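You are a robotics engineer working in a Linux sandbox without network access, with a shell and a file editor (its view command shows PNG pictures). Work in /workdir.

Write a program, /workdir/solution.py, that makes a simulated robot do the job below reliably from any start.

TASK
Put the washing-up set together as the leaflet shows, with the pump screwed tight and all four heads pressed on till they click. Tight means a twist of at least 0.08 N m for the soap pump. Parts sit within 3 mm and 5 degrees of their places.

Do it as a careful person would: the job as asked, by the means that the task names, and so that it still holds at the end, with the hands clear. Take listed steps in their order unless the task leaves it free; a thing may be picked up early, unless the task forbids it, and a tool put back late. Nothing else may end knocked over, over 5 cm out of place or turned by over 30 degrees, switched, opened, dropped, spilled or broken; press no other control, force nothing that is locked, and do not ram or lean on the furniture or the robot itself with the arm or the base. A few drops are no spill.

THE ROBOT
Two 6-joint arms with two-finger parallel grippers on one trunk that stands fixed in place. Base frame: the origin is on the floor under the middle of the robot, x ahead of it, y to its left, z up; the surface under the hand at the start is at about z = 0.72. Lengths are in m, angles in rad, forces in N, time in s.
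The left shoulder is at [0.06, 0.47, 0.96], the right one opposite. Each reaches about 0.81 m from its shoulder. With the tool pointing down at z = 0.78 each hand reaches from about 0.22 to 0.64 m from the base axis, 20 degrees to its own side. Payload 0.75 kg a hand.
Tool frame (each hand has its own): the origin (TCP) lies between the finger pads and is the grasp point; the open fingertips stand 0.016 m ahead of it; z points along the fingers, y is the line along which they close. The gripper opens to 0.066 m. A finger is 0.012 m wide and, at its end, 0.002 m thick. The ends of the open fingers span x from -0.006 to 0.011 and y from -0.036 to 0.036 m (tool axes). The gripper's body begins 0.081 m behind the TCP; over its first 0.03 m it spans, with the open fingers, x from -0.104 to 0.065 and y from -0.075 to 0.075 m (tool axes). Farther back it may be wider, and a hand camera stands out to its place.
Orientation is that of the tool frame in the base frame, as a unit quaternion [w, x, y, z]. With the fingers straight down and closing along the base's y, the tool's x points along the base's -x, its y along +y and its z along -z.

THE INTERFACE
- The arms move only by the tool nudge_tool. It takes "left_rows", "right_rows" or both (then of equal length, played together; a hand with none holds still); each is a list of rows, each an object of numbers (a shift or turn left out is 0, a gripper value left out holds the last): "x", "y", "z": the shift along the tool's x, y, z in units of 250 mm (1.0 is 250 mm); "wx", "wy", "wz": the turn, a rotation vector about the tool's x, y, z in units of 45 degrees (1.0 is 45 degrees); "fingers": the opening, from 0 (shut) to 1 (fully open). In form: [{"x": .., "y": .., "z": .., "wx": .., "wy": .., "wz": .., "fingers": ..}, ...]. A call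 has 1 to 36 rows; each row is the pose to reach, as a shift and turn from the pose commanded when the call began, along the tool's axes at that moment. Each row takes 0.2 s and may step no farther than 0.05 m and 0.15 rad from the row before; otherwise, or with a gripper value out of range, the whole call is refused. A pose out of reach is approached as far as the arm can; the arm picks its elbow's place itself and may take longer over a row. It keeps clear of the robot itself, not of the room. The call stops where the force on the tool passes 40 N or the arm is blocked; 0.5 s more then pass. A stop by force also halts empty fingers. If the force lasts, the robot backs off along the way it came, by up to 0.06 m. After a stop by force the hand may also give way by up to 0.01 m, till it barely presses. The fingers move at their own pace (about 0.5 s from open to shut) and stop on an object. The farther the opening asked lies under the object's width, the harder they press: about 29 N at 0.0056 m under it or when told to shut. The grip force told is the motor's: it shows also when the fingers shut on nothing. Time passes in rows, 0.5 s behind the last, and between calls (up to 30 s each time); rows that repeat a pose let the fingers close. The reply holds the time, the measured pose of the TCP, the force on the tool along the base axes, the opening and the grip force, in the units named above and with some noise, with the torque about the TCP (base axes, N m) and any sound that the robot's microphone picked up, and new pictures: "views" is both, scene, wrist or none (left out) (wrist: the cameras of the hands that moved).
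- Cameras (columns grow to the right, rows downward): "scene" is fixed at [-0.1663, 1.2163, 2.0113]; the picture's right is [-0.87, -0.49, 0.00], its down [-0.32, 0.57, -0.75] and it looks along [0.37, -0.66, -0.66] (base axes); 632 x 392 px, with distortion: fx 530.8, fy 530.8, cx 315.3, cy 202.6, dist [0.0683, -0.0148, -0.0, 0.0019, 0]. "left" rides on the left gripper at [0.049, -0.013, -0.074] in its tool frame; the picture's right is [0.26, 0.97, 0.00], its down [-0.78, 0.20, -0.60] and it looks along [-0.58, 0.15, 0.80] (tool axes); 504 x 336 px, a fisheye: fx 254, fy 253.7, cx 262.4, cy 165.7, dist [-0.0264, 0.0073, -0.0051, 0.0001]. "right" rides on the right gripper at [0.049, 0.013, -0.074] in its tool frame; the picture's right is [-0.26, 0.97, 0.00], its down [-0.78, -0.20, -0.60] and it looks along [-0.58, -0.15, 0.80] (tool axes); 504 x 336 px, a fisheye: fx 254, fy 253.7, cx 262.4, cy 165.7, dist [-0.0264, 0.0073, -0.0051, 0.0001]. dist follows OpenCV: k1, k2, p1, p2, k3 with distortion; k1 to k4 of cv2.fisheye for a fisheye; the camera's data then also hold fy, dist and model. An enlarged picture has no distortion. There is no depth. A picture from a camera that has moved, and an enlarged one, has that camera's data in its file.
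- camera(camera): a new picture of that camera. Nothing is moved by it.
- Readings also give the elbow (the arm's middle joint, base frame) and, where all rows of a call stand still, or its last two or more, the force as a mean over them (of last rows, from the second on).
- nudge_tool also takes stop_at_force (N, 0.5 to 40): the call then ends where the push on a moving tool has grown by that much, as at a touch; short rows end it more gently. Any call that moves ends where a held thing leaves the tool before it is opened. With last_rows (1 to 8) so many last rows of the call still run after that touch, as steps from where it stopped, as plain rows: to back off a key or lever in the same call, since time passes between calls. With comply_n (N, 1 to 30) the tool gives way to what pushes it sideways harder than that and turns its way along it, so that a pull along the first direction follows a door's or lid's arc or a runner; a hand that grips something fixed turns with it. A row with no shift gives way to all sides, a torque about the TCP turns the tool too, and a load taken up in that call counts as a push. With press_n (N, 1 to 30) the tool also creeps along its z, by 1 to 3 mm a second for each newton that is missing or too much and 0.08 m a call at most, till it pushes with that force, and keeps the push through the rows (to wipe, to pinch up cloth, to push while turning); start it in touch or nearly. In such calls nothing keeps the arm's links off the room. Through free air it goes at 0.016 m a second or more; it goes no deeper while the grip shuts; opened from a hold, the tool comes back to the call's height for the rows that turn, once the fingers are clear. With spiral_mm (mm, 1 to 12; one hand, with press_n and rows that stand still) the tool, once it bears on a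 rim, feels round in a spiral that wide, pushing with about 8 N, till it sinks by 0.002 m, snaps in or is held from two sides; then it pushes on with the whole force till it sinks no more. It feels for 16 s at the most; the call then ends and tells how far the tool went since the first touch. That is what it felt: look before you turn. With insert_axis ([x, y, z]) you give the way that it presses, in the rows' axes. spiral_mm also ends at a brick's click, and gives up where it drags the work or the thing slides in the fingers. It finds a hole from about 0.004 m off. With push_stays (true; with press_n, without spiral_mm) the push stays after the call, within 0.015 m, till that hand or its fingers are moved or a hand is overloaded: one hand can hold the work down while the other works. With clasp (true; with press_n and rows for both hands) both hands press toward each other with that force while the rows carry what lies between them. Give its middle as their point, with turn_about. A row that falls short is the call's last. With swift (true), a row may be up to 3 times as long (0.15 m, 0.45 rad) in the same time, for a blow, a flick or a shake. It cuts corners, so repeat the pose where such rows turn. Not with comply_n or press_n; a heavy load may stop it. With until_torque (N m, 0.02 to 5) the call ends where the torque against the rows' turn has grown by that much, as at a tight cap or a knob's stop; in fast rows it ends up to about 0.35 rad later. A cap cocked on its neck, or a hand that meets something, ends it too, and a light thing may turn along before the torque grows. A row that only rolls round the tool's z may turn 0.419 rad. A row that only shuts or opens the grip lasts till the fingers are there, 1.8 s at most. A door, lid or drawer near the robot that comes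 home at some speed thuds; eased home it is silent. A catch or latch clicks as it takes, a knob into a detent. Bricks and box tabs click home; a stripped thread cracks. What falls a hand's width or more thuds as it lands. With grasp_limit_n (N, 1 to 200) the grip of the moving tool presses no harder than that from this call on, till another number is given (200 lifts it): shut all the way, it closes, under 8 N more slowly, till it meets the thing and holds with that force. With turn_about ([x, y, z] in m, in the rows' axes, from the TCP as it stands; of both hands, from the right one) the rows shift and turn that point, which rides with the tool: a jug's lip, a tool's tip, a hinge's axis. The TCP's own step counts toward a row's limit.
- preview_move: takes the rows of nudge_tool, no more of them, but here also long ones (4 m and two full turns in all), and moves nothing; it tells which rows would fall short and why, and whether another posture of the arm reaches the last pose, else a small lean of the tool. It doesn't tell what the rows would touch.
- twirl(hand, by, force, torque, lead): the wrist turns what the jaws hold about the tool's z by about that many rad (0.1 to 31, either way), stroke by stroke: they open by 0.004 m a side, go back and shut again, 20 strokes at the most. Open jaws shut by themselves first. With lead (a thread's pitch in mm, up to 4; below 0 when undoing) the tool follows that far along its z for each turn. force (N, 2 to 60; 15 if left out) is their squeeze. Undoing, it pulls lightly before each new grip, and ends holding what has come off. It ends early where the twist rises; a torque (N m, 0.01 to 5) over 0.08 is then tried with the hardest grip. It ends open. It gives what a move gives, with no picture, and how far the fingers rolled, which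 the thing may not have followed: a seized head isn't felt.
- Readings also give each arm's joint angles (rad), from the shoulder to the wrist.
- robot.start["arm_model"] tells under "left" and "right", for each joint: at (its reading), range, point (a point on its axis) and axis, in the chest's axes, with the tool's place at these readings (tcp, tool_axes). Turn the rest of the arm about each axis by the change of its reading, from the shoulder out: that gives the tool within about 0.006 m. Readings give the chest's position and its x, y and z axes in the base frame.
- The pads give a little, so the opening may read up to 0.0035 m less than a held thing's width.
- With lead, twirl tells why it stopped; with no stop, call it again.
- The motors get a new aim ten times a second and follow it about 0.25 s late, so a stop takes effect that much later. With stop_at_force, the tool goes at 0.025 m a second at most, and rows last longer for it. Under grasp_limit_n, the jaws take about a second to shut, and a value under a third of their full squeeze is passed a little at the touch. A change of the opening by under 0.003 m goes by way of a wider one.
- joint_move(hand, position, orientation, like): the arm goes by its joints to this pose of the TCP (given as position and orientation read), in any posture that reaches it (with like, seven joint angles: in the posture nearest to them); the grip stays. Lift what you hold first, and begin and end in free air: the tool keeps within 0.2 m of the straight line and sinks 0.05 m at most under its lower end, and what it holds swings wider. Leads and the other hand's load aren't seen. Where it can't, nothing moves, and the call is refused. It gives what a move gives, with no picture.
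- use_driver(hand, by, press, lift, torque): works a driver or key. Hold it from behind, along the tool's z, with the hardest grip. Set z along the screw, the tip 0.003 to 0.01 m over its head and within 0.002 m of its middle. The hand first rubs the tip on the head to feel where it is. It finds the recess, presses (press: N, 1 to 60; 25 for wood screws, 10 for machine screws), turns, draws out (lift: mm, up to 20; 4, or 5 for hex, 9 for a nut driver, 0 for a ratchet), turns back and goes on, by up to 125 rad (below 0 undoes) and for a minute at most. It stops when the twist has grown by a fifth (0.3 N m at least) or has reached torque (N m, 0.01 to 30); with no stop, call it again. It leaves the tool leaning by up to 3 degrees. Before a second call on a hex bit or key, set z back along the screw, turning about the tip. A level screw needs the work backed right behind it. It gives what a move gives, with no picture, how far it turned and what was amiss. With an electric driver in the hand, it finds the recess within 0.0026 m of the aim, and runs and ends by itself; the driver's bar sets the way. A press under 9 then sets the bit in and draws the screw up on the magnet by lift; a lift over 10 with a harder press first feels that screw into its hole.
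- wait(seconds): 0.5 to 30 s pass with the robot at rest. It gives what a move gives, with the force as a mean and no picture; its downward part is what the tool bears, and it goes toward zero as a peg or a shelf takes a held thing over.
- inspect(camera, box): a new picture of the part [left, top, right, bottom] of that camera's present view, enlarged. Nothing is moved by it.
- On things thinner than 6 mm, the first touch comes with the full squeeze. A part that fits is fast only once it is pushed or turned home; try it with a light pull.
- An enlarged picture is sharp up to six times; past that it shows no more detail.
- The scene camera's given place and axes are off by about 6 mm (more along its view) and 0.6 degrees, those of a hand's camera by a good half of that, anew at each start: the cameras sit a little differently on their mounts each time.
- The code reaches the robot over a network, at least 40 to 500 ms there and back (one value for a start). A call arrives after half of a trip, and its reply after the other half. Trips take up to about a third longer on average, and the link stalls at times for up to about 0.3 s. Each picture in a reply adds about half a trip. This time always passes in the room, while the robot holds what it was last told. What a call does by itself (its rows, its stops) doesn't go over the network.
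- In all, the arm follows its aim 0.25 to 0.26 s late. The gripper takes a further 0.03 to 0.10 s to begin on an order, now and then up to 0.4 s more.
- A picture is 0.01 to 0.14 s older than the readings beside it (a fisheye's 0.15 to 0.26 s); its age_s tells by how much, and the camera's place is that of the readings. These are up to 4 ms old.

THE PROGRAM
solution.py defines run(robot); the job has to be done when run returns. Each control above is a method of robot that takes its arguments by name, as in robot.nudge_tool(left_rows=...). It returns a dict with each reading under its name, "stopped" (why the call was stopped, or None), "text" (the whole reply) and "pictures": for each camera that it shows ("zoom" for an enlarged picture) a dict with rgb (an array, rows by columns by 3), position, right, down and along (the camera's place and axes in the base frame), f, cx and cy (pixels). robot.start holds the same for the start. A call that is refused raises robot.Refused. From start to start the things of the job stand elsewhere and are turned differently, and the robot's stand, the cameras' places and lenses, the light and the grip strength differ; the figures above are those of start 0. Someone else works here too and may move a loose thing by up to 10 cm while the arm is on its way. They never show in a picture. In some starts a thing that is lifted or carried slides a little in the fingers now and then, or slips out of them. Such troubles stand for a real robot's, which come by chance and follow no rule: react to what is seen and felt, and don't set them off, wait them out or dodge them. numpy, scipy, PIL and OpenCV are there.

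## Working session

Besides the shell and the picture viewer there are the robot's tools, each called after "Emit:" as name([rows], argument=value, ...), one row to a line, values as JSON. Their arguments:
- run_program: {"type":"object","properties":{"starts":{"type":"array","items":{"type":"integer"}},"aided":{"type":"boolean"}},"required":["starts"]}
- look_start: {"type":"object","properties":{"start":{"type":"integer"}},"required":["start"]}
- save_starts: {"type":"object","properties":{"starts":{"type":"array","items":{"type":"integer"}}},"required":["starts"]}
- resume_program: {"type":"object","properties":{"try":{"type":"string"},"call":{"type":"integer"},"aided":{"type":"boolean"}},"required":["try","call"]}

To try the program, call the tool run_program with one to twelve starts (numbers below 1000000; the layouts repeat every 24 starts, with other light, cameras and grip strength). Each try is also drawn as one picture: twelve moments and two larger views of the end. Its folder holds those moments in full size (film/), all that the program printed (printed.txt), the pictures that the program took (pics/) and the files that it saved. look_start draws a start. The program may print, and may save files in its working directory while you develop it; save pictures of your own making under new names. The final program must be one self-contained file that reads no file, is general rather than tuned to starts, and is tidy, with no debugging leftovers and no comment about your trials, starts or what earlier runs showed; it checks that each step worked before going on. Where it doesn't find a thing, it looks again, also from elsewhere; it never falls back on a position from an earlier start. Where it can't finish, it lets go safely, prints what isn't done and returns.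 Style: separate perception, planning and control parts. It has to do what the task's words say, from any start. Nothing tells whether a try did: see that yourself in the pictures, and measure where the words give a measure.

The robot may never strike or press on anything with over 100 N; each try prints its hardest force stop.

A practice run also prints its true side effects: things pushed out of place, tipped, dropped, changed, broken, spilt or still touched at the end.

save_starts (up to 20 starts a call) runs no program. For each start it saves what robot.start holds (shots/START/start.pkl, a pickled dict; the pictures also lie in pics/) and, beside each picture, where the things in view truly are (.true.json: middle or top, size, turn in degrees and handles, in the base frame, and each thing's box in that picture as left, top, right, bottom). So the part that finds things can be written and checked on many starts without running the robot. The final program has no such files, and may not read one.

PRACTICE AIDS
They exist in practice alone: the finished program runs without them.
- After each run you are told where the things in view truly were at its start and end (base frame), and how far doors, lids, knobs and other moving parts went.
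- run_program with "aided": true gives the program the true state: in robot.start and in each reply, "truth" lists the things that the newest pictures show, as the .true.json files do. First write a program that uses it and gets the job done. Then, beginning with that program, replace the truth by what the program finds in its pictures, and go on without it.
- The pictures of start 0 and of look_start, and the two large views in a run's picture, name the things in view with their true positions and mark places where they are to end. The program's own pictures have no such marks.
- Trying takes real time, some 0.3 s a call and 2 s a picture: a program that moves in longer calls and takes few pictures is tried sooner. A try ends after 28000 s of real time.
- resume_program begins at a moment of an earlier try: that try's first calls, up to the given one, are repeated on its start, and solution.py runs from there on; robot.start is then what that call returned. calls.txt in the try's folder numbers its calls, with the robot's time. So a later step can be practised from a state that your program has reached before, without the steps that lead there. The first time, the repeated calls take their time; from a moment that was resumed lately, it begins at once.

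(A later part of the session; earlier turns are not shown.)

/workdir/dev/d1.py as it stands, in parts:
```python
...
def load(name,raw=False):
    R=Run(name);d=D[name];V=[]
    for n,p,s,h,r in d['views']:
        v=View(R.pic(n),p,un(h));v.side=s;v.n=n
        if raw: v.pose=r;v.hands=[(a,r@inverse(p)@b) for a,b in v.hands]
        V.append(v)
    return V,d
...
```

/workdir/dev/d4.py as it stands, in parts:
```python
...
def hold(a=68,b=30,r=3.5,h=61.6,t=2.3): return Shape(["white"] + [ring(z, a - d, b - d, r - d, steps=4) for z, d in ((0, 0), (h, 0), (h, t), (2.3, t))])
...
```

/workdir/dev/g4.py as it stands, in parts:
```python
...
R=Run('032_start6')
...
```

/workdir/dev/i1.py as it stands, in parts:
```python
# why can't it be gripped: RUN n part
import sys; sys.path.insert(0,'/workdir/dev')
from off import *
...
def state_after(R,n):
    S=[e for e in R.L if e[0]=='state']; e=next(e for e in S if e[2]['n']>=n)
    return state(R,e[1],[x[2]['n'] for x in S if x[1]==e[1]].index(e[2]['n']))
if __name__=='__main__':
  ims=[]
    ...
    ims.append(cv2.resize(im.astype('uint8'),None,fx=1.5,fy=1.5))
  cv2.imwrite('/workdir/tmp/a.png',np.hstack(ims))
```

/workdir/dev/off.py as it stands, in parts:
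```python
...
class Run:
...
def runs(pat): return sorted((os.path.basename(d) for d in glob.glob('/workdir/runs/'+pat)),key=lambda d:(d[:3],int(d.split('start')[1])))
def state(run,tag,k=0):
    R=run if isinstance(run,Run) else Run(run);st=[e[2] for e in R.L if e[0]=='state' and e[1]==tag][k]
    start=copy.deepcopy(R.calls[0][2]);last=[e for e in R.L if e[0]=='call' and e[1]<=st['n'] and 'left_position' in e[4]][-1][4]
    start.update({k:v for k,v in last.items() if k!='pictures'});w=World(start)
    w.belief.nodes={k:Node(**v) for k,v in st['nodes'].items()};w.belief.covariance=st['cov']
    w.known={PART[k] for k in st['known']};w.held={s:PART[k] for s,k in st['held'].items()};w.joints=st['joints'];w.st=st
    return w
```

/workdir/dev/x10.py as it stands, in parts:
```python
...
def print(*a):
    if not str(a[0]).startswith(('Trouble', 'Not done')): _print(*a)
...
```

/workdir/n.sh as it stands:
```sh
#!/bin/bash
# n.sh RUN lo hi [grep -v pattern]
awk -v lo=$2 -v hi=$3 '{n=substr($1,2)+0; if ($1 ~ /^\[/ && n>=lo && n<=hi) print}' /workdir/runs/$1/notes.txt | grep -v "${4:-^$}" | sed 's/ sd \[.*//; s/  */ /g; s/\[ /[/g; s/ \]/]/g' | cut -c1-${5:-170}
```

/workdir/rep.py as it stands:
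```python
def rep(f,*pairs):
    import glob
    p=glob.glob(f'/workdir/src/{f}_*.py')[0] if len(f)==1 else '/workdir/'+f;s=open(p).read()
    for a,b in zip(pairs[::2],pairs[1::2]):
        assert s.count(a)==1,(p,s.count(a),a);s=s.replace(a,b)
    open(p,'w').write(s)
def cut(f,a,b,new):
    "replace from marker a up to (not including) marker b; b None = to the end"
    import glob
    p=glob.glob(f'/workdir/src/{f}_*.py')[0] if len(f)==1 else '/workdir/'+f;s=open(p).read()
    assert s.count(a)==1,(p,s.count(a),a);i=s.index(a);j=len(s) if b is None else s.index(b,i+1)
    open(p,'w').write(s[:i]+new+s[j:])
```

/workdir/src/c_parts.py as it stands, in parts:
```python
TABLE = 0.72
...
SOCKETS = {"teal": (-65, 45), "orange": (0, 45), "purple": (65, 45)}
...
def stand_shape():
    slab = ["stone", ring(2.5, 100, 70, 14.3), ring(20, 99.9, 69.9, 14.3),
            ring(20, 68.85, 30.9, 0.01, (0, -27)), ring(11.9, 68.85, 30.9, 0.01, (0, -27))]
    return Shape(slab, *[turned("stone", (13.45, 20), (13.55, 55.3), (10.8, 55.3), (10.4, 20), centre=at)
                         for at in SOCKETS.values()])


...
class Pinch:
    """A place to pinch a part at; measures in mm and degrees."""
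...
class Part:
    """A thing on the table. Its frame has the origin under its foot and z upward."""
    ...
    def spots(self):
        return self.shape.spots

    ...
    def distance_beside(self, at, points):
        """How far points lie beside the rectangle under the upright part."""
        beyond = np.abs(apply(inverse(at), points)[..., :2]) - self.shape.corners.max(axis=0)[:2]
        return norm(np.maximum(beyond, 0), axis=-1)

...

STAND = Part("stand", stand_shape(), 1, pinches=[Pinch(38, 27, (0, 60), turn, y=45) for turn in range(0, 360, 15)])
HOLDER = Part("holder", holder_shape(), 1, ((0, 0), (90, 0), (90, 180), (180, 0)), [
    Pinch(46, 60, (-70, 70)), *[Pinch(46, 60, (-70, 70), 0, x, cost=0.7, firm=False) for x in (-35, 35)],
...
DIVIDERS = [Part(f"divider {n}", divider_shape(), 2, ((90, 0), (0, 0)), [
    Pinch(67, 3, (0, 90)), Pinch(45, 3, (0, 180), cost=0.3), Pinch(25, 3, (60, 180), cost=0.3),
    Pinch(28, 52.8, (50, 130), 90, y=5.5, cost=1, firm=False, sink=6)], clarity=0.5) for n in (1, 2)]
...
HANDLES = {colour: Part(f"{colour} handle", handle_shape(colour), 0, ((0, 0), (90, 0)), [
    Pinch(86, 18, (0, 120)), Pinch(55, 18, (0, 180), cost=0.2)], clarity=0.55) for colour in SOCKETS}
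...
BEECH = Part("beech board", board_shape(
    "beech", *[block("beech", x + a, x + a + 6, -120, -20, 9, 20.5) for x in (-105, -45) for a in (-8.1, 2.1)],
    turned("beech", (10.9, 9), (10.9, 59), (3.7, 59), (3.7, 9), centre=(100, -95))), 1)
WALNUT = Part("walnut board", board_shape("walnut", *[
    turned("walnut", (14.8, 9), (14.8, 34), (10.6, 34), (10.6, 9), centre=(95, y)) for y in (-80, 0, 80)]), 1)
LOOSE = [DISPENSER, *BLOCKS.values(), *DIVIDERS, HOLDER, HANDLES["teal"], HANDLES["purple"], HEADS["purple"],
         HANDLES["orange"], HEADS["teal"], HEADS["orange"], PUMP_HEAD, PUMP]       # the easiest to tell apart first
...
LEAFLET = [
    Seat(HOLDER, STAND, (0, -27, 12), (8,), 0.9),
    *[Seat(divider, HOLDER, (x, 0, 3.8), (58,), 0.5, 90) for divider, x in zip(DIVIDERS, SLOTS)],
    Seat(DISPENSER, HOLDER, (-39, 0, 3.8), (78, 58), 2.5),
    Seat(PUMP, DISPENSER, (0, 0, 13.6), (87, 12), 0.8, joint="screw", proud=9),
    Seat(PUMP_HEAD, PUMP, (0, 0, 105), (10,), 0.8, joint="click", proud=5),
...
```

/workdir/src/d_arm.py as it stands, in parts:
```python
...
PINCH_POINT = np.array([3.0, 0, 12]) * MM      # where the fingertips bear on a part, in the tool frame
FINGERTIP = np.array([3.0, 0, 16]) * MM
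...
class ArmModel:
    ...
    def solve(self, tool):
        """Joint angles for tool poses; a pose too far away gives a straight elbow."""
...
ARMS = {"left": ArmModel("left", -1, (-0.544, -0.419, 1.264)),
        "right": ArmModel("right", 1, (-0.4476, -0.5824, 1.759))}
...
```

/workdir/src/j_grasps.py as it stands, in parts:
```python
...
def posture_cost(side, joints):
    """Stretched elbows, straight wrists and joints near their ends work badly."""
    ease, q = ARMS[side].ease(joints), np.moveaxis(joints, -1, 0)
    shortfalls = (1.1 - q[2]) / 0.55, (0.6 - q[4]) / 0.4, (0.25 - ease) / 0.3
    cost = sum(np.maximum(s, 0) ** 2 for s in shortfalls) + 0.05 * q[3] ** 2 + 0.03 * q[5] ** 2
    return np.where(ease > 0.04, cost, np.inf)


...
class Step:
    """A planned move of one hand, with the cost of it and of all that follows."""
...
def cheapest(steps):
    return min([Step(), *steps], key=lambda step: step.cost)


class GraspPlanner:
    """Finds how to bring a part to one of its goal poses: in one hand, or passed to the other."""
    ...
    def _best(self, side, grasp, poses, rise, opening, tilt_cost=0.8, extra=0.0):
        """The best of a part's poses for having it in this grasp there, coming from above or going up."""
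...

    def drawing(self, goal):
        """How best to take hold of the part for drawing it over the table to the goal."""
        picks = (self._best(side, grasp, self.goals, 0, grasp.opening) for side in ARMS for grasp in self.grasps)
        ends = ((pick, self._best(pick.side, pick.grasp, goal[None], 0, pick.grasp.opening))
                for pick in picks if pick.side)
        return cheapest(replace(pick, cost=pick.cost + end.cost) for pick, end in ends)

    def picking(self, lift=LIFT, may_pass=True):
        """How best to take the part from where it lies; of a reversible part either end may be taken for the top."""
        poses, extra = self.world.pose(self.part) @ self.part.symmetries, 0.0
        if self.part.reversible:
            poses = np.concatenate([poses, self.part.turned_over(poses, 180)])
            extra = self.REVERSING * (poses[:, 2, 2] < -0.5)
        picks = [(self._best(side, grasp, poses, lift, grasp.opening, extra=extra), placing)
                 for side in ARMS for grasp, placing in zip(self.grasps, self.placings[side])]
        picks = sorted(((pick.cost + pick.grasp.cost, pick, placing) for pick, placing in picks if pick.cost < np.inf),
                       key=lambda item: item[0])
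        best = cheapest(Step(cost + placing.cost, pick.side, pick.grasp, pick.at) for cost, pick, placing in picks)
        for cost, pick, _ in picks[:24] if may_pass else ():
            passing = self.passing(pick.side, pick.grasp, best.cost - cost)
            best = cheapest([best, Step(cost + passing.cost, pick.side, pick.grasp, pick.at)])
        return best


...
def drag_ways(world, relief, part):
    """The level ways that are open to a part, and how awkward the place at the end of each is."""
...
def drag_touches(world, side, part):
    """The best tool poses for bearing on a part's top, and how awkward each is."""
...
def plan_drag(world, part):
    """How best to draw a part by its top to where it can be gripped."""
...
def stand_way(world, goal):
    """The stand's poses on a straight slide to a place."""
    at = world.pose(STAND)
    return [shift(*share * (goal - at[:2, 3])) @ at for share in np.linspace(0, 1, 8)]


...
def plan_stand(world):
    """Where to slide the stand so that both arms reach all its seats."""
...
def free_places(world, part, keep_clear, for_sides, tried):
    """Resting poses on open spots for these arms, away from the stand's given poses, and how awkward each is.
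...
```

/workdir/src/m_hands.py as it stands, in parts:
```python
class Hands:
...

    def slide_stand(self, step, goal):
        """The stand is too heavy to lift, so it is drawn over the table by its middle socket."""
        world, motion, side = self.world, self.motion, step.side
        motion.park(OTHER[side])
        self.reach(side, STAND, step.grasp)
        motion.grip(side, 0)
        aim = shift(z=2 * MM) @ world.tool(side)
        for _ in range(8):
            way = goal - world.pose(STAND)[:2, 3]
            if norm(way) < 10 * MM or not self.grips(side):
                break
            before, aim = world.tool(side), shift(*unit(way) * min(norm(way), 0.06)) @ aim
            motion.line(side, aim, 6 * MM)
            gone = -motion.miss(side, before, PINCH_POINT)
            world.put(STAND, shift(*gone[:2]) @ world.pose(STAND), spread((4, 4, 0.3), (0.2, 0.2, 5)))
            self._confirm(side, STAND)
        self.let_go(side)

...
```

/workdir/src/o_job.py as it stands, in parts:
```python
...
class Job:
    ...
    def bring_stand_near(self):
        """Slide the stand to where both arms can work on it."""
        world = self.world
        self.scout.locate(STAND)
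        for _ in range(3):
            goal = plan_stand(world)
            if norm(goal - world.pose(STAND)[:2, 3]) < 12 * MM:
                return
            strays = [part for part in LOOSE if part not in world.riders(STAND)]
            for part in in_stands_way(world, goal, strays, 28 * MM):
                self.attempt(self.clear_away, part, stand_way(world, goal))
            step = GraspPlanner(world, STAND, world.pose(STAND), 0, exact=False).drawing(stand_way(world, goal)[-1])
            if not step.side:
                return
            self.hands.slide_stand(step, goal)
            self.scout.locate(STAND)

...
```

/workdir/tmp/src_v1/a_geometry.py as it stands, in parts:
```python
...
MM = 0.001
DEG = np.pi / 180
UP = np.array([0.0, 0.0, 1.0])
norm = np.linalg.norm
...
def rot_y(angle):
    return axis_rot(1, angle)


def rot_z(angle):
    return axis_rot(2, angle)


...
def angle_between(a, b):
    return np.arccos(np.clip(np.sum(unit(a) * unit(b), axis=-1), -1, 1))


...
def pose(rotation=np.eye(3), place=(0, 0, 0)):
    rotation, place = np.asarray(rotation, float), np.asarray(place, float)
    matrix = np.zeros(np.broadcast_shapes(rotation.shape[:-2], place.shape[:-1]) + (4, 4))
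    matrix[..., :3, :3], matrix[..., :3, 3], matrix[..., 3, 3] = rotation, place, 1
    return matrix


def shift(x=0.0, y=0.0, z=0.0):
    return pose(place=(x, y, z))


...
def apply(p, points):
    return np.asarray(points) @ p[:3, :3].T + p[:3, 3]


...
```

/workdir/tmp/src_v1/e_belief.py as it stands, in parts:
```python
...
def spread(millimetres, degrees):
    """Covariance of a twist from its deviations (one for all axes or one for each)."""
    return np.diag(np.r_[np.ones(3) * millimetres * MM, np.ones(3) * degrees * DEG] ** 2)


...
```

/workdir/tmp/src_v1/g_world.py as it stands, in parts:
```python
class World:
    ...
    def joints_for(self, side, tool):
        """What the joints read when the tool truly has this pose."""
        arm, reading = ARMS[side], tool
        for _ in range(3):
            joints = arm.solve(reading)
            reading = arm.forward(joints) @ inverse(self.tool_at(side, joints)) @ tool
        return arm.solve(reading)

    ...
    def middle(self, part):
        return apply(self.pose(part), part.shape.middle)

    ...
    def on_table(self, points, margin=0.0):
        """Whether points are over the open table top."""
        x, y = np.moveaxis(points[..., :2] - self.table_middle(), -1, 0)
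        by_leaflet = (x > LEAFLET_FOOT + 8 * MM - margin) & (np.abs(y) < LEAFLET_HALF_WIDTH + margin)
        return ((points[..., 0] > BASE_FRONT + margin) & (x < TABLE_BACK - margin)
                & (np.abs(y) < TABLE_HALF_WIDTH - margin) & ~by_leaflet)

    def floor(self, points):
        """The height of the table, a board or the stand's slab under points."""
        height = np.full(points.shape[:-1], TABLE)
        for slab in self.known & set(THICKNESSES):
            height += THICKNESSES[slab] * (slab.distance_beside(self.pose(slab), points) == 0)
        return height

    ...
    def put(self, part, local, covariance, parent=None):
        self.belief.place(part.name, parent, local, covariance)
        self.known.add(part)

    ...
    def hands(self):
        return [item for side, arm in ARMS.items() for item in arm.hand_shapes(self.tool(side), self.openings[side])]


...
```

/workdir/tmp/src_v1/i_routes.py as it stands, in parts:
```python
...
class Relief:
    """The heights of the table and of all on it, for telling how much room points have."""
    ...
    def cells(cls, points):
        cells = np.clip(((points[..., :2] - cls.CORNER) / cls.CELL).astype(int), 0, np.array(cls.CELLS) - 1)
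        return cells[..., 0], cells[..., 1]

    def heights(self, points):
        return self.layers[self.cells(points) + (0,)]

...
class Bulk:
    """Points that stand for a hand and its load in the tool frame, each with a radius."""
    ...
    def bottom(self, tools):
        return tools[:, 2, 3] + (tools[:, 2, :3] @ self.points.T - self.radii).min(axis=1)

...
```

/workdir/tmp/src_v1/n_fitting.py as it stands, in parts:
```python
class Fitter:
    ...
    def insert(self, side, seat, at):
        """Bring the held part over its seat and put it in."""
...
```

```bash
cd /workdir && python - <<'E'
from rep import *
rep('c', """STAND = Part("stand", stand_shape(), 1, pinches=[Pinch(38, 27, (0, 60), turn, y=45) for turn in range(0, 360, 15)])""",
"""STAND = Part("stand", stand_shape(), 1, pinches=[
    Pinch(38, 27, (0, 70), turn, x, y, cost=abs(x) / 40) for x, y in SOCKETS.values() for turn in range(0, 360, 15)])""")
cut('j', "    def drawing(self, goal):", "    def picking(", '''    def drawing(self, way):
        """How best to take hold of the part for drawing it along a way, and the pose to which it then gets."""
        picks = [self._best(side, grasp, self.goals, 0, grasp.opening) for side in ARMS for grasp in self.grasps]
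        halts, short_by, steps = np.array(way[2:]), np.linspace(1, 0, len(way) - 2), []
        for pick in (pick for pick in picks if pick.cost < np.inf):
            end = self._best(pick.side, pick.grasp, halts, 0, pick.grasp.opening, extra=8 * np.sqrt(short_by))
            steps.append(replace(end, cost=pick.grasp.cost + pick.cost + end.cost))
        return cheapest(steps)

''')
rep('o', """        for _ in range(3):
            goal = plan_stand(world)""", """        for _ in range(4):
            goal = plan_stand(world)""",
""".drawing(stand_way(world, goal)[-1])""", """.drawing(stand_way(world, goal))""",
"""self.hands.slide_stand(step, goal)""", """self.hands.slide_stand(step)""")
rep('m', """    def slide_stand(self, step, goal):
        \"\"\"The stand is too heavy to lift, so it is drawn over the table by its middle socket.\"\"\"""",
"""    def slide_stand(self, step):
        \"\"\"The stand is too heavy to lift, so it is drawn over the table by one of its sockets.\"\"\"""",
"""way = goal - world.pose(STAND)[:2, 3]""", """way = (step.at - world.pose(STAND))[:2, 3]""")
E
cat > dev/k4.py <<'E'
import sys; sys.path.insert(0,'/workdir/dev')
from i1 import *
from multiprocessing import Pool
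L=[([0.373,0.003],129),([0.539,-0.121],70),([0.547,-0.008],-54),([0.548,-0.111],90),([0.562,-0.031],-66),([0.524,-0.054],1),([0.474,-0.071],6),([0.531,-0.003],-3),([0.542,-0.017],77),([0.547,0.01],93),([0.532,0.007],-94),([0.527,-0.003],-136),([0.52,-0.062],-26),([0.45,0.012],-89),([0.544,0.022],95)]
W=state_after(Run('050_start96'),60)
def one(seed):
    r=np.random.default_rng(seed); w=copy.copy(W); w.belief=copy.deepcopy(W.belief); w.known={STAND,BEECH,WALNUT,*DIVIDERS,*HANDLES.values()}
    while 1:
        p,yaw=L[r.integers(len(L))]; a=r.uniform(-1.5,1.5); p=np.array(p)+r.uniform(.04,.1)*np.array([np.cos(a),np.sin(a)]); yaw+=r.uniform(-20,20)
        at=pose(rot_z(yaw*DEG),(*p,TABLE))
        if w.on_table(apply(at,STAND.shape.corners)).all() and min(STAND.distance_beside(at,apply(w.pose(b),b.shape.edge_points[::5])).min() for b in (BEECH,WALNUT))>0.003: break
    w.put(STAND,at,spread(1,1)); goal=plan_stand(w); t=time.process_time()
    s=GraspPlanner(w,STAND,at,0,exact=False).drawing(stand_way(w,goal))
    return f"{p} {yaw:.0f} goal {goal} "+(f"{s.cost:.1f} {s.side[0]} sock {apply(s.grasp.hold,PINCH_POINT)[0]/MM:.0f} tilt {angle_between(s.grasp.hold[:3,2],-UP)/DEG:.0f} left {norm(s.at[:2,3]-goal)/MM:.0f}" if s.side else 'NONE')+f" {time.process_time()-t:.0f}s"
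with Pool(os.cpu_count()) as P: print('\n'.join(sorted(P.map(one,range(48)))))
E
python dev/k4.py
```

```text
[ 0.41 -0.02] 122 goal [0.34 0.04] 0.0 r sock 0 tilt 0 left 0 4s
[ 0.42 -0.04] 148 goal [0.35 0.03] 0.0 r sock 0 tilt 0 left 0 3s
[ 0.51 -0.04] -87 goal [0.31 0.  ] 0.7 r sock 0 tilt 30 left 0 1s
[ 0.52 -0.07] 16 goal [0.34 0.  ] 0.3 r sock 0 tilt 20 left 0 2s
[ 0.53 -0.06] -8 goal [0.34 0.02] 0.5 r sock 0 tilt 30 left 0 1s
[ 0.53 -0.1 ] 1 goal [0.33 0.02] 0.2 r sock 0 tilt 20 left 0 2s
[ 0.54 -0.04] 11 goal [0.34 0.  ] 0.7 r sock 0 tilt 30 left 0 1s
[ 0.54 -0.06] -95 goal [0.31 0.  ] 0.7 r sock 0 tilt 30 left 0 1s
[ 0.54 -0.09] -1 goal [0.33 0.02] 0.4 r sock 0 tilt 30 left 0 1s
[ 0.55 -0.06] 2 goal [0.33 0.02] 0.7 r sock 0 tilt 30 left 0 1s
[ 0.56 -0.04] -130 goal [ 0.34 -0.01] 0.8 r sock 0 tilt 30 left 0 1s
[ 0.56 -0.05] -99 goal [ 0.31 -0.01] 1.1 r sock 0 tilt 40 left 0 1s
[ 0.58 -0.04] -75 goal [0.32 0.  ] 3.0 r sock 65 tilt 40 left 0 0s
[ 0.59 -0.03] 71 goal [0.32 0.03] 3.4 l sock 65 tilt 40 left 0 1s
[ 0.59 -0.06] 18 goal [ 0.34 -0.01] 1.5 r sock 0 tilt 30 left 0 1s
[ 0.6  -0.07] 1 goal [0.33 0.02] 2.7 r sock 0 tilt 40 left 0 1s
[ 0.61 -0.  ] -51 goal [0.34 0.02] 3.1 l sock -65 tilt 30 left 0 0s
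[ 0.61 -0.04] 83 goal [0.31 0.03] 5.4 r sock -65 tilt 10 left 0 1s
[ 0.61 -0.08] -3 goal [0.33 0.02] 2.3 r sock 0 tilt 40 left 0 1s
[ 0.62 -0.01] -73 goal [0.32 0.  ] 4.1 l sock -65 tilt 40 left 0 0s
[ 0.62 -0.04] -40 goal [0.35 0.02] 6.8 l sock -65 tilt 40 left 40 0s
[ 0.62 -0.04] 73 goal [0.32 0.03] 5.0 r sock 0 tilt 30 left 44 1s
[ 0.64 -0.01] -82 goal [0.31 0.  ] NONE 0s
[ 0.65 -0.02] -73 goal [0.32 0.  ] NONE 0s
[0.4  0.04] 127 goal [0.34 0.04] 0.0 l sock 0 tilt 0 left 0 4s
[0.4  0.05] 135 goal [0.34 0.04] 0.0 l sock 0 tilt 0 left 0 4s
[0.42 0.02] 114 goal [0.33 0.04] 0.0 l sock 0 tilt 10 left 0 4s
[0.49 0.03] -107 goal [ 0.32 -0.01] 0.3 l sock 0 tilt 30 left 0 1s
[0.5  0.01] -88 goal [0.3 0. ] 0.8 l sock 0 tilt 30 left 0 1s
[0.5  0.05] -106 goal [ 0.32 -0.01] 0.3 l sock 0 tilt 30 left 0 1s
[0.51 0.03] -96 goal [0.31 0.  ] 0.8 l sock 0 tilt 30 left 0 1s
[0.54 0.02] -77 goal [0.32 0.  ] 1.0 l sock 0 tilt 40 left 0 1s
[0.54 0.03] -99 goal [0.31 0.  ] 1.1 l sock 0 tilt 40 left 0 1s
[0.54 0.04] 10 goal [0.34 0.  ] 0.2 l sock 0 tilt 20 left 0 2s
[0.54 0.04] 15 goal [0.34 0.  ] 0.1 l sock 0 tilt 20 left 0 1s
[0.56 0.04] 59 goal [0.34 0.02] 0.3 l sock 0 tilt 20 left 0 1s
[0.57 0.06] 2 goal [0.33 0.02] 0.3 l sock 0 tilt 20 left 0 1s
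[0.58 0.02] -85 goal [0.31 0.  ] 3.0 l sock -65 tilt 30 left 0 0s
[0.58 0.04] 106 goal [0.32 0.04] 2.1 l sock 0 tilt 20 left 0 1s
[0.58 0.04] 83 goal [0.31 0.03] 2.6 l sock 65 tilt 10 left 0 1s
[0.59 0.01] -46 goal [0.34 0.02] 1.8 l sock 0 tilt 50 left 0 1s
[0.59 0.02] 103 goal [0.32 0.03] 3.9 r sock -65 tilt 20 left 0 1s
[0.59 0.03] -68 goal [0.33 0.  ] 2.4 l sock -65 tilt 30 left 0 0s
[0.59 0.03] 87 goal [0.3  0.03] 4.4 l sock 65 tilt 20 left 0 1s
[0.62 0.02] 86 goal [0.31 0.03] 5.8 l sock 0 tilt 50 left 44 1s
[0.62 0.04] 59 goal [0.34 0.02] 2.5 l sock 65 tilt 30 left 0 1s
[0.63 0.01] -111 goal [ 0.33 -0.01] 11.4 r sock 65 tilt 50 left 131 0s
[0.64 0.03] 108 goal [0.32 0.03] 6.2 l sock 65 tilt 20 left 45 1s
```

```bash
cd /workdir && cat > dev/k5.py <<'E'
# jumps of things far from both hands
import sys,glob,pickle,numpy as np
np.set_printoptions(precision=3,suppress=True)
seen=set(); tot=set()
for d in sorted(glob.glob('/workdir/runs/0[2-5]*')):
    try: L=pickle.load(open(d+'/log.pkl','rb'))
    except Exception: continue
    C=[e for e in L if e[0]=='call']
    if len(C)<150 or C[1][1]!=1 or not C[0][4].get('truth'): continue
    st=d.split('start')[1]; tot.add(st); last={}; near={}
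    for e in C:
        r=e[4]
        if 'left_position' in r:
            for k,(p,y,n) in last.items():
                near[k]=min(near.get(k,9),*(np.linalg.norm(np.array(r[s+'_position'])-p) for s in('left','right')))
        for t in r.get('truth') or []:
            k=t['name']
            if k=='green divider': continue
            p=np.array(t['centre'])
            if k in last and np.linalg.norm(p-last[k][0])>0.02 and near.get(k,0)>0.075 and abs(p[2]-last[k][0][2])<.012 and (st,k) not in seen and p[2]<.8:
                seen.add((st,k)); print(d[14:],last[k][2],e[1],k[:18],last[k][0],'d',(p-last[k][0])[:2],round(np.linalg.norm(p-last[k][0]),3),'yaw',round(((t.get('yaw') or 0)-last[k][1]+180)%360-180),'near',round(near[k],2))
            last[k]=(p,t.get('yaw') or 0,e[1]); near.pop(k,None)
            if 'left_position' in r: near[k]=min(np.linalg.norm(np.array(r[s+'_position'])-p) for s in('left','right'))
            else: near[k]=min(np.linalg.norm(H[s]-p) for s in(0,1))
        if 'left_position' in r: H=[np.array(r[s+'_position']) for s in('left','right')]
print(len(tot),'starts')
E
python dev/k5.py | tail -50
```

```text
020_start0 141 142 soap pump [0.56  0.457 0.736] d [0.037 0.026] 0.045 yaw -164 near 0.25
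020_start3 151 152 white sponge holde [0.547 0.073 0.751] d [-0.045  0.028] 0.053 yaw 0 near 0.08
028_start13 80 81 soap pump [0.347 0.123 0.735] d [-0.006  0.053] 0.053 yaw 176 near 0.1
028_start17 637 638 pink sponge block [0.75  0.31  0.734] d [0.051 0.009] 0.052 yaw 36 near 0.08
028_start3 547 548 pump head [0.548 0.462 0.73 ] d [-0.073  0.066] 0.098 yaw 4 near 0.09
033_start11 173 174 white sponge holde [0.705 0.315 0.799] d [-0.229  0.185] 0.295 yaw 94 near 0.08
033_start13 163 164 white sponge holde [0.705 0.372 0.795] d [-0.332  0.004] 0.332 yaw -179 near 0.08
034_start25 655 656 blue scouring bloc [0.339 0.175 0.734] d [-0.092  0.021] 0.094 yaw 96 near 0.11
035_start24 195 196 soap pump [0.577 0.466 0.736] d [0.101 0.103] 0.144 yaw -167 near 0.26
035_start29 79 80 soap pump [0.37  0.03  0.735] d [ 0.058 -0.028] 0.064 yaw -14 near 0.11
035_start33 120 121 soap pump [0.672 0.364 0.744] d [-0.019  0.012] 0.022 yaw 0 near 0.19
036_start35 388 389 soap pump [0.566 0.138 0.734] d [ 0.112 -0.008] 0.112 yaw -140 near 0.22
036_start35 811 812 orange tipped brus [0.032 0.352 0.009] d [0.057 0.104] 0.119 yaw 0 near 1.05
036_start36 144 145 pump head [0.429 0.319 0.73 ] d [0.034 0.001] 0.034 yaw 96 near 0.2
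036_start36 296 297 green soap dispens [0.542 0.398 0.744] d [0.081 0.029] 0.086 yaw 6 near 0.13
036_start36 1136 1137 teal bottle brush  [ 0.458 -0.161  0.738] d [-0.018 -0.045] 0.048 yaw -180 near 0.24
036_start39 190 191 white sponge holde [0.75  0.304 0.796] d [-0.184 -0.003] 0.184 yaw 87 near 0.08
036_start51 252 253 pump head [0.548 0.463 0.731] d [ 0.026 -0.02 ] 0.033 yaw 4 near 0.1
036_start52 160 161 purple sponge head [ 0.369 -0.27   0.753] d [0.062 0.045] 0.077 yaw -26 near 0.1
036_start53 1854 1855 orange pot brush h [0.428 0.095 0.74 ] d [-0.07   0.074] 0.102 yaw -169 near 0.21
037_start59 1003 1004 purple sponge head [ 0.433 -0.37   0.762] d [0.043 0.073] 0.085 yaw -4 near 0.11
037_start60 98 99 stone sink stand [ 0.453 -0.134  0.748] d [0.015 0.021] 0.026 yaw 0 near 0.08
037_start65 1010 1011 purple sponge head [ 0.462 -0.163  0.739] d [-0.072  0.06 ] 0.094 yaw -174 near 0.1
039_start81 126 127 soap pump [0.672 0.364 0.744] d [-0.019  0.012] 0.022 yaw 0 near 0.19
039_start83 979 980 purple sponge head [ 0.433 -0.37   0.762] d [0.028 0.068] 0.074 yaw -3 near 0.1
050_start44 69 70 stone sink stand [0.407 0.037 0.748] d [-0.055 -0.035] 0.065 yaw -5 near 0.08
050_start45 78 79 stone sink stand [0.544 0.022 0.747] d [ 0.046 -0.042] 0.062 yaw 0 near 0.14
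050_start46 97 98 stone sink stand [ 0.416 -0.036  0.748] d [0.021 0.013] 0.025 yaw 0 near 0.08
050_start71 979 980 teal bottle brush  [ 0.544 -0.285  0.764] d [-0.09   0.023] 0.093 yaw -4 near 0.1
89 starts
```

```bash
cd /workdir && nproc && cat > dev/k6.py <<'E'
# coverage: can a displaced part still be taken?
import sys; sys.path.insert(0,'/workdir/dev')
from i1 import *
from multiprocessing import Pool
RUNS={}
for r in runs('03[4579]*')+runs('050*'): RUNS[int(r.split('start')[1])%24]=r
def one(lay):
    w=state(RUNS[lay],'stand'); r=np.random.default_rng(lay+int(sys.argv[1])); out=[]
    for part in LOOSE:
        if part not in w.known or part in DIVIDERS or part in HANDLES.values(): continue
        at0=w.pose(part); relief=Relief(w,[part]); f0=w.floor(w.middle(part)[None])[0]
        for k in range(3):
            for _ in range(30):
                a=r.uniform(-np.pi,np.pi); at=shift(*r.uniform(.05,.1)*np.array([np.cos(a),np.sin(a)]))@at0; pts=apply(at,part.spots[0]); fl=w.floor(pts)
                if np.ptp(fl)==0 and abs(fl[0]-f0)<1e-3 and w.on_table(pts,0.0).all() and (relief.heights(pts)<fl[0]+3*MM).all(): break
            else: continue
            w.put(part,at,spread(1,1)); m=w.middle(part); d=min(norm((m-arm.shoulder)[:2]) for arm in ARMS.values())
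            places,costs=free_places(w,part,[w.pose(STAND)],ARMS,()); res='NONE'
            for gs in (grasps_of,makeshift_grasps_of):
                s=GraspPlanner(w,part,places,.03,False,gs,costs).picking(may_pass=False)
                if s.side: res=gs.__name__[:4]; break
            else:
                if plan_drag(w,part).side: res='drag'
            out.append((res,lay,part.name,m.round(3),round(d,2),round(s.cost,1)))
        w.put(part,at0,spread(1,1))
    return out
with Pool(os.cpu_count()) as P: O=sum(P.map(one,sorted(RUNS)),[])
import collections; print(len(RUNS),collections.Counter(o[0] for o in O))
for o in O:
    if o[0]!='gras': print(*o)
E
time python dev/k6.py 0
```

```text
2
Still running in the background as job /tmp/bash_jobs.1000/b79abf1f2b16 (pid 15187).
```

```bash
cat /tmp/bash_jobs.1000/b79abf1f2b16/stdout
```

```text
2
22 Counter({'gras': 535, 'NONE': 21, 'make': 16, 'drag': 11})
drag 0 pump head [0.7  0.14 0.73] 0.72 inf
drag 1 purple head [ 0.66 -0.03  0.75] 0.74 inf
make 1 teal head [ 0.78 -0.49  0.76] 0.72 4.5
NONE 1 teal head [ 0.83 -0.36  0.76] 0.78 inf
NONE 1 teal head [ 0.78 -0.35  0.76] 0.73 inf
NONE 1 pump head [0.64 0.21 0.74] 0.64 inf
drag 1 pump head [0.63 0.21 0.74] 0.62 inf
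make 1 pump [0.61 0.15 0.74] 0.64 4.5
make 1 pump [0.62 0.2  0.74] 0.62 7.2
make 1 pump [0.61 0.2  0.74] 0.62 7.6
drag 2 pump [0.77 0.33 0.74] 0.72 inf
NONE 2 pump [0.79 0.29 0.74] 0.76 inf
make 3 holder [0.77 0.3  0.76] 0.73 4.2
make 3 holder [0.78 0.33 0.76] 0.73 4.7
NONE 4 teal head [ 0.83 -0.35  0.74] 0.78 inf
NONE 4 teal head [ 0.84 -0.4   0.74] 0.78 inf
NONE 4 teal head [ 0.75 -0.4   0.74] 0.69 inf
NONE 4 pump head [ 0.66 -0.02  0.73] 0.75 inf
NONE 7 teal head [ 0.79 -0.3   0.76] 0.75 inf
drag 7 teal head [ 0.78 -0.36  0.76] 0.73 inf
NONE 7 teal head [ 0.81 -0.35  0.76] 0.76 inf
NONE 7 pump [0.79 0.21 0.73] 0.78 inf
NONE 7 pump [0.83 0.23 0.73] 0.8 inf
NONE 7 pump [0.78 0.22 0.73] 0.76 inf
NONE 8 purple head [ 0.81 -0.36  0.75] 0.76 inf
NONE 8 purple head [ 0.8  -0.36  0.75] 0.75 inf
NONE 8 purple head [ 0.85 -0.41  0.75] 0.8 inf
make 8 pump head [ 0.52 -0.01  0.73] 0.65 5.3
NONE 9 holder [0.85 0.23 0.76] 0.82 inf
drag 9 holder [0.83 0.29 0.76] 0.79 inf
drag 9 holder [0.83 0.3  0.76] 0.79 inf
make 11 holder [0.8  0.3  0.76] 0.76 5.2
drag 12 purple head [ 0.8  -0.56  0.76] 0.74 inf
make 14 pink block [0.74 0.25 0.76] 0.72 3.3
make 14 pink block [0.76 0.26 0.76] 0.73 4.0
drag 17 pink block [0.8  0.35 0.73] 0.75 inf
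drag 17 pink block [0.8  0.36 0.73] 0.74 inf
NONE 17 pink block [0.81 0.35 0.73] 0.76 inf
NONE 18 pink block [0.83 0.25 0.77] 0.8 inf
NONE 18 pink block [0.83 0.25 0.77] 0.8 inf
drag 18 pink block [0.8  0.23 0.77] 0.77 inf
make 19 dispenser [0.64 0.04 0.74] 0.72 7.0
make 19 dispenser [0.58 0.   0.74] 0.7 4.9
NONE 20 pump [0.66 0.02 0.73] 0.75 inf
make 22 holder [0.81 0.31 0.76] 0.76 5.5
make 23 holder [0.81 0.4  0.76] 0.75 5.6
make 23 holder [0.8  0.4  0.76] 0.75 5.5
make 23 holder [0.8  0.33 0.76] 0.76 6.1
```

```bash
cd /workdir && cp /tmp/bash_jobs.1000/b79abf1f2b16/stdout tmp/k6.txt; for s in 47 97; do ./n.sh 050_start$s 0 260 "see\|line\|view\|lower\|CAUGHT" 120 | grep "FIND holder" | sed -n '1p;$p'; done; cat > dev/k7.py <<'E'
import sys; sys.path.insert(0,'/workdir/dev')
from i1 import *
RUNS={}
for r in runs('03[4579]*')+runs('050*'): RUNS[int(r.split('start')[1])%24]=r
def cases(kinds=('NONE',)):
    T=[l for l in open('/workdir/tmp/k6.txt') if l[:4] in kinds]
    for lay in sorted({int(l.split()[1]) for l in T}):
        w=state(RUNS[lay],'stand'); r=np.random.default_rng(lay)
        for part in LOOSE:
            if part not in w.known or part in DIVIDERS or part in HANDLES.values(): continue
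            at0=w.pose(part); relief=Relief(w,[part]); f0=w.floor(w.middle(part)[None])[0]
            for k in range(3):
                for _ in range(30):
                    a=r.uniform(-np.pi,np.pi); at=shift(*r.uniform(.05,.1)*np.array([np.cos(a),np.sin(a)]))@at0; pts=apply(at,part.spots[0]); fl=w.floor(pts)
                    if np.ptp(fl)==0 and abs(fl[0]-f0)<1e-3 and w.on_table(pts,0.0).all() and (relief.heights(pts)<fl[0]+3*MM).all(): break
                else: continue
                w.put(part,at,spread(1,1)); m=w.middle(part)
                if any(f"{lay} {part.name} {m.round(3)}" in l for l in T): yield lay,w,part
            w.put(part,at0,spread(1,1))
if __name__=='__main__':
    ims=[]
    for lay,w,part in cases():
        m=w.middle(part); ways,_=drag_ways(w,Relief(w,[part]),part); t=time.time(); d=plan_drag(w,part); t=time.time()-t
        print(lay,part.name,m,round(min(norm((m-arm.shoulder)[:2]) for arm in ARMS.values()),3),'tilt',round(angle_between(w.pose(part)[:3,2],UP)/DEG),'ways',len(ways),'touches',[len(drag_touches(w,s,part)[0]) for s in ARMS],round(d.cost,1),f'{t:.1f}s')
        h=Relief(w).layers[...,0]; im=cv2.cvtColor((np.clip((h-TABLE)/.12,0,1)**.5*255).astype('uint8'),cv2.COLOR_GRAY2BGR)
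        if d.side:
            p=apply(d.touch,FINGERTIP); cv2.arrowedLine(im,tuple(map(int,Relief.cells(p)[::-1])),tuple(map(int,Relief.cells(p+d.way)[::-1])),(0,0,255))
        c=Relief.cells(m); ims.append(im[c[0]-100:c[0]+60,c[1]-80:c[1]+80][::-1,::-1])
    ims+=[ims[0]*0]*(-len(ims)%7); cv2.imwrite('/workdir/tmp/a.png',np.vstack([np.hstack(ims[i:i+7]) for i in range(0,len(ims),7)]))
E
python dev/k7.py; sed -n '/def ease/,/^$/p' src/d_arm.py
```

```text
[65] FIND holder 22 0.56 [739 332 726] tilt 4 yaw 127 true-err [2. -6. 1.] tilt 5 yaw 128.0
[190] FIND holder 2 0.47 [320 429 720] tilt 0 yaw 91 true-err [3. -2. -0.] tilt 0 yaw 91.0
[65] FIND holder 22 0.49 [702 279 728] tilt 7 yaw 176 true-err [7. 2. -0.] tilt 7 yaw 176.0
[133] FIND holder 2 0.45 [346 198 720] tilt 0 yaw 60 true-err [7. -0. -1.] tilt 0 yaw 60.0
1 teal head [ 0.83 -0.36  0.75] 0.777 tilt 0 ways 6 touches [0, 0] inf 0.4s
1 teal head [ 0.78 -0.35  0.75] 0.729 tilt 0 ways 8 touches [0, 11] inf 0.4s
1 pump head [0.64 0.22 0.74] 0.636 tilt 0 ways 9 touches [17, 0] inf 0.5s
2 pump [0.79 0.29 0.74] 0.756 tilt 90 ways 15 touches [0, 0] inf 0.4s
4 teal head [ 0.83 -0.35  0.74] 0.78 tilt 90 ways 5 touches [0, 0] inf 0.4s
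4 teal head [ 0.84 -0.4   0.74] 0.781 tilt 90 ways 7 touches [0, 0] inf 0.4s
4 teal head [ 0.75 -0.4   0.74] 0.692 tilt 90 ways 11 touches [0, 0] inf 0.4s
4 pump head [ 0.66 -0.02  0.73] 0.749 tilt 0 ways 5 touches [0, 0] inf 0.4s
7 teal head [ 0.79 -0.3   0.76] 0.752 tilt 0 ways 7 touches [0, 0] inf 0.4s
7 teal head [ 0.81 -0.35  0.76] 0.756 tilt 0 ways 9 touches [0, 0] inf 0.4s
7 pump [0.79 0.21 0.73] 0.777 tilt 81 ways 9 touches [0, 0] inf 0.4s
7 pump [0.83 0.23 0.73] 0.803 tilt 81 ways 7 touches [0, 0] inf 0.4s
7 pump [0.78 0.22 0.73] 0.764 tilt 81 ways 10 touches [0, 0] inf 0.4s
8 purple head [ 0.81 -0.36  0.75] 0.758 tilt 0 ways 12 touches [0, 0] inf 0.4s
8 purple head [ 0.8  -0.36  0.75] 0.747 tilt 0 ways 12 touches [0, 0] inf 0.4s
8 purple head [ 0.85 -0.4   0.75] 0.797 tilt 0 ways 15 touches [0, 0] inf 0.4s
9 holder [0.85 0.23 0.76] 0.825 tilt 7 ways 8 touches [0, 0] inf 0.4s
17 pink block [0.81 0.35 0.74] 0.76 tilt 90 ways 13 touches [0, 0] inf 0.5s
18 pink block [0.83 0.25 0.77] 0.802 tilt 0 ways 5 touches [0, 0] inf 0.4s
18 pink block [0.83 0.25 0.77] 0.804 tilt 0 ways 5 touches [0, 0] inf 0.4s
20 pump [0.66 0.02 0.74] 0.747 tilt 90 ways 11 touches [0, 0] inf 0.4s
    def ease(self, joints):
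        """How far the nearest joint stays from its limit; negative out of reach."""
        return np.minimum(joints - self.LOW, self.HIGH - joints).min(axis=-1)
```

View /workdir/tmp/a.png

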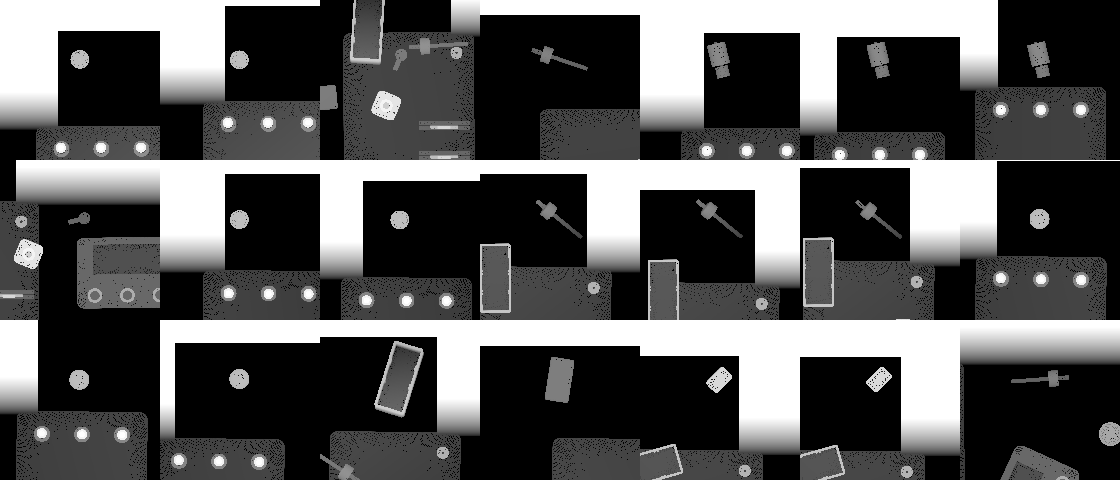

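```bash
cd /workdir && cat > dev/k8.py <<'E'
import sys; sys.path.insert(0,'/workdir/dev')
from k7 import *
for lay,w,part in cases():
    known=set(w.known); order=[s.part for s in LEAFLET]; w.known-=set(order[:order.index(part)]); S=w.pose(STAND); w.put(STAND,pose(S[:3,:3],(.33,0,TABLE)),spread(1,1))
    m=w.middle(part); s=Step()
    if len(sys.argv)>1:
        places,costs=free_places(w,part,[w.pose(STAND)],ARMS,()); s=GraspPlanner(w,part,places,.03,False,makeshift_grasps_of,costs).picking(may_pass=False)
    t=time.time(); d=plan_drag(w,part); t=time.time()-t
    print(lay,part.name,round(min(norm((m-arm.shoulder)[:2]) for arm in ARMS.values()),3),'grasp',round(s.cost,1),'drag',round(d.cost,1),d.side and w.joints_for(d.side,d.touch),f'{t:.1f}s')
    w.known=known; w.put(STAND,S,spread(1,1))
E
python dev/k8.py g; grep -n "LOW\b.*=\|HIGH\b.*=" src/d_arm.py; for s in 47 97; do grep -B7 -A3 "TROUBLE the holder" runs/050_start$s/notes.txt | cut -c1-140; done
```

```text
1 teal head 0.777 grasp inf drag inf None 0.4s
1 teal head 0.729 grasp 4.2 drag 3.1 [ 0.17  1.14  0.7   0.01  0.64 -2.03] 0.5s
1 pump head 0.636 grasp 2.2 drag 0.6 [ 0.42  0.96  1.09 -0.    0.67 -0.01] 0.8s
2 pump 0.756 grasp inf drag inf None 0.4s
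4 teal head 0.78 grasp inf drag inf None 0.4s
4 teal head 0.781 grasp inf drag inf None 0.4s
4 teal head 0.692 grasp 3.7 drag 3.3 [ 0.08  1.04  1.    0.04  0.41 -0.04] 0.6s
4 pump head 0.749 grasp inf drag inf None 0.4s
7 teal head 0.752 grasp inf drag inf None 0.4s
7 teal head 0.756 grasp inf drag inf None 0.3s
7 pump 0.777 grasp inf drag inf None 0.4s
7 pump 0.803 grasp inf drag inf None 0.4s
7 pump 0.764 grasp inf drag inf None 0.4s
8 purple head 0.758 grasp inf drag inf None 0.3s
8 purple head 0.747 grasp inf drag inf None 0.4s
8 purple head 0.797 grasp inf drag inf None 0.3s
9 holder 0.825 grasp inf drag inf None 0.4s
17 pink block 0.76 grasp inf drag inf None 0.5s
18 pink block 0.802 grasp inf drag inf None 0.3s
18 pink block 0.804 grasp inf drag inf None 0.3s
20 pump 0.747 grasp inf drag inf None 0.4s
27:    LOW = np.array([-2.0, -0.33, 0.38, -2.7, 0.2, -2.95])
28:    HIGH = np.array([2.4, 1.2, 3.0, 2.7, 2.15, 2.95])
76:        return np.minimum(joints - self.LOW, self.HIGH - joints).min(axis=-1)
[173]  CAUGHT to -40.0 h 0.94 lat [-0.54 -0.23  0.  ]
[174]  grip left 66.0 -> 65.9 0.0
[175]    line l miss [ 0.91  0.65 -0.  ] [-0.4 -0.3 -0.2] z 812.62 F [-0.1, -0.9, -6.7]
[179] FIND holder 2 0.52 [371 476 720] tilt 0 yaw 90 true-err [ 4. -2.  0.] tilt 0 yaw 90.0
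[179]   see l holder q 0.74 sur 0.75 d [ 0.21  0.73 -1.05  0.1   0.08  0.09] sd [1.5 1.5 1.5 2.  2.  2. ]
[179] PLAN holder exact 0.1 l p[ 0  0 46] a0 t0
[181]   see l holder q 0.18 sur 14.04 d [ 1.58 -0.25 -2.4  -0.08  0.01  0.11] sd [0.7 0.8 0.9 0.3 0.3 0.2]
[181] TROUBLE the holder is not where it was
[182] STATE stand cpu 71 real 563
[186] FIND stand 2 0.69 [325   3 720] tilt 0 yaw -75 true-err [-0. -1.  1.] tilt 0 yaw -75.0
[186]   see l stand q 0.76 sur 0.02 d [ 0.23  0.06 -0.04 -0.    0.01 -0.08] sd [4.3 4.3 0.5 0.1 0.2 2. ]
[86]   see r stand q 0.79 sur 0.39 d [ 0.23  0.66  0.37  0.07  0.05 -0.02] sd [4.4 4.4 0.7 0.2 0.2 2. ]
[86] STATE holder cpu 57 real 341
[91] FIND holder 2 0.4 [702 279 729] tilt 7 yaw 176 true-err [7. 2. 0.] tilt 7 yaw 176.0
[91]   see l holder q 0.77 sur 1.3 d [ 1.29  0.39 -0.97 -0.38 -0.33 -0.22] sd [1.5 1.5 1.5 2.  2.  2. ]
[91] PLAN holder exact none
[91] PLAN holder aside 0.9 l p[ 0  0 46] a40 t33
[93]   see l holder q 0.21 sur 20.62 d [ 1.35 -8.92  1.52  4.01  2.02 -2.1 ] sd [1.  0.9 0.9 0.2 0.2 0.2]
[93] TROUBLE the holder is not where it was
[94] STATE stand cpu 64 real 369
[98] FIND stand 2 0.63 [332 -11 721] tilt 0 yaw -1 true-err [ 6. -0.  2.] tilt 0 yaw -2.0
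[98]   see r stand q 0.83 sur 0.6 d [ 0.57 -0.43 -0.4  -0.02  0.03 -0.16] sd [4.3 4.3 0.5 0.1 0.1 2. ]
```

```bash
cd /workdir && sed -i 's/near.get(k,0)>0.075/near.get(k,0)>float(sys.argv[1])/; s/np.linalg.norm(p-last\[k\]\[0\])>0.02/0.125>np.linalg.norm(p-last[k][0])>0.035 and abs(((t.get("yaw") or 0)-last[k][1]+90)%180-90)<12/' dev/k5.py && sed -i "s/,'near',round(near\[k\],2))/,'near',round(near[k],2),'r',*[round(min(np.hypot(q[0]-.06,abs(q[1])-.47),9),2) for q in (last[k][0],p)],'base',*[round(np.hypot(*q[:2]),2) for q in (last[k][0],p)])/" dev/k5.py && python dev/k5.py 0.04 | grep -v "stone\|soap pump" | cut -c1-150
```

```text
020_start3 151 152 white sponge holde [0.547 0.073 0.751] d [-0.045  0.028] 0.053 yaw 0 near 0.08 r 0.63 0.58 base 0.55 0.51
028_start3 547 548 pump head [0.548 0.462 0.73 ] d [-0.073  0.066] 0.098 yaw 4 near 0.09 r 0.49 0.42 base 0.72 0.71
034_start30 872 873 orange pot brush h [ 0.477 -0.462  0.745] d [-0.028 -0.069] 0.074 yaw 3 near 0.07 r 0.42 0.39 base 0.66 0.7
036_start35 811 812 orange tipped brus [0.032 0.352 0.009] d [0.057 0.104] 0.119 yaw 0 near 1.05 r 0.12 0.03 base 0.35 0.46
036_start36 296 297 green soap dispens [0.542 0.398 0.744] d [0.081 0.029] 0.086 yaw 6 near 0.13 r 0.49 0.56 base 0.67 0.76
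036_start36 1136 1137 teal bottle brush  [ 0.458 -0.161  0.738] d [-0.018 -0.045] 0.048 yaw -180 near 0.24 r 0.5 0.46 base 0.49 0.49
036_start53 1854 1855 orange pot brush h [0.428 0.095 0.74 ] d [-0.07   0.074] 0.102 yaw -169 near 0.21 r 0.53 0.42 base 0.44 0.4
037_start59 1003 1004 purple sponge head [ 0.433 -0.37   0.762] d [0.043 0.073] 0.085 yaw -4 near 0.11 r 0.39 0.45 base 0.57 0.56
037_start65 1010 1011 purple sponge head [ 0.462 -0.163  0.739] d [-0.072  0.06 ] 0.094 yaw -174 near 0.1 r 0.51 0.49 base 0.49 0.4
039_start83 979 980 purple sponge head [ 0.433 -0.37   0.762] d [0.028 0.068] 0.074 yaw -3 near 0.1 r 0.39 0.43 base 0.57 0.55
039_start84 74 75 pump head [0.442 0.068 0.73 ] d [-0.051  0.007] 0.051 yaw -6 near 0.05 r 0.55 0.52 base 0.45 0.4
040_start85 183 184 white sponge holde [ 0.317 -0.199  0.751] d [-0.035 -0.059] 0.069 yaw 0 near 0.07 r 0.37 0.31 base 0.37 0.38
050_start47 179 180 white sponge holde [0.367 0.478 0.751] d [-0.05  -0.048] 0.069 yaw 1 near 0.06 r 0.31 0.26 base 0.6 0.53
050_start71 979 980 teal bottle brush  [ 0.544 -0.285  0.764] d [-0.09   0.023] 0.093 yaw -4 near 0.1 r 0.52 0.45 base 0.61 0.52
050_start97 91 92 white sponge holde [0.699 0.277 0.759] d [ 0.069 -0.021] 0.073 yaw 0 near 0.07 r 0.67 0.74 base 0.75 0.81
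89 starts
```

```bash
cd /workdir && cat > dev/k9.py <<'E'
import sys; sys.path.insert(0,'/workdir/dev')
from k7 import *
w=state(RUNS[2],'stand'); R=Run(RUNS[2]); print([j['range'] for j in R.calls[0][2]['arm_model']['left']['joints']] if 'joints' in R.calls[0][2]['arm_model']['left'] else R.calls[0][2]['arm_model']['left'].keys())
P=np.arange(10,85,2.5)
for z in (.735,.76,.79):
  for d in (.72,.74,.76,.77,.78,.79,.8):
    row=[]
    for roll in (0,60,90,120,165):
        T=pose(np.array([rot_y(np.pi-p*DEG)@rot_z(roll*DEG) for p in P]),(.06+d,.47,z))@shift(*-FINGERTIP)
        ok=np.isfinite(posture_cost('left',ARMS['left'].solve(T)))&(Bulk('left',0).bottom(T)>TABLE+.01)
        row.append(f"{P[ok].min():.0f}-{P[ok].max():.0f}" if ok.any() else '-')
    print(z,d,*row)
E
python dev/k9.py
```

```text
dict_keys(['at', 'range', 'point', 'axis', 'slides', 'tcp', 'tool_axes'])
0.735 0.72 48-48 48-48 - - -
0.735 0.74 - - - - -
0.735 0.76 - - - - -
0.735 0.77 - - - - -
0.735 0.78 - - - - -
0.735 0.79 - - - - -
0.735 0.8 - - - - -
0.76 0.72 42-48 42-48 40-48 40-48 40-48
0.76 0.74 - - - - -
0.76 0.76 - - - - -
0.76 0.77 - - - - -
0.76 0.78 - - - - -
0.76 0.79 - - - - -
0.76 0.8 - - - - -
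0.79 0.72 38-48 38-48 38-48 38-48 38-48
0.79 0.74 48-52 48-52 45-50 45-50 45-50
0.79 0.76 - - - - -
0.79 0.77 - - - - -
0.79 0.78 - - - - -
0.79 0.79 - - - - -
0.79 0.8 - - - - -
```

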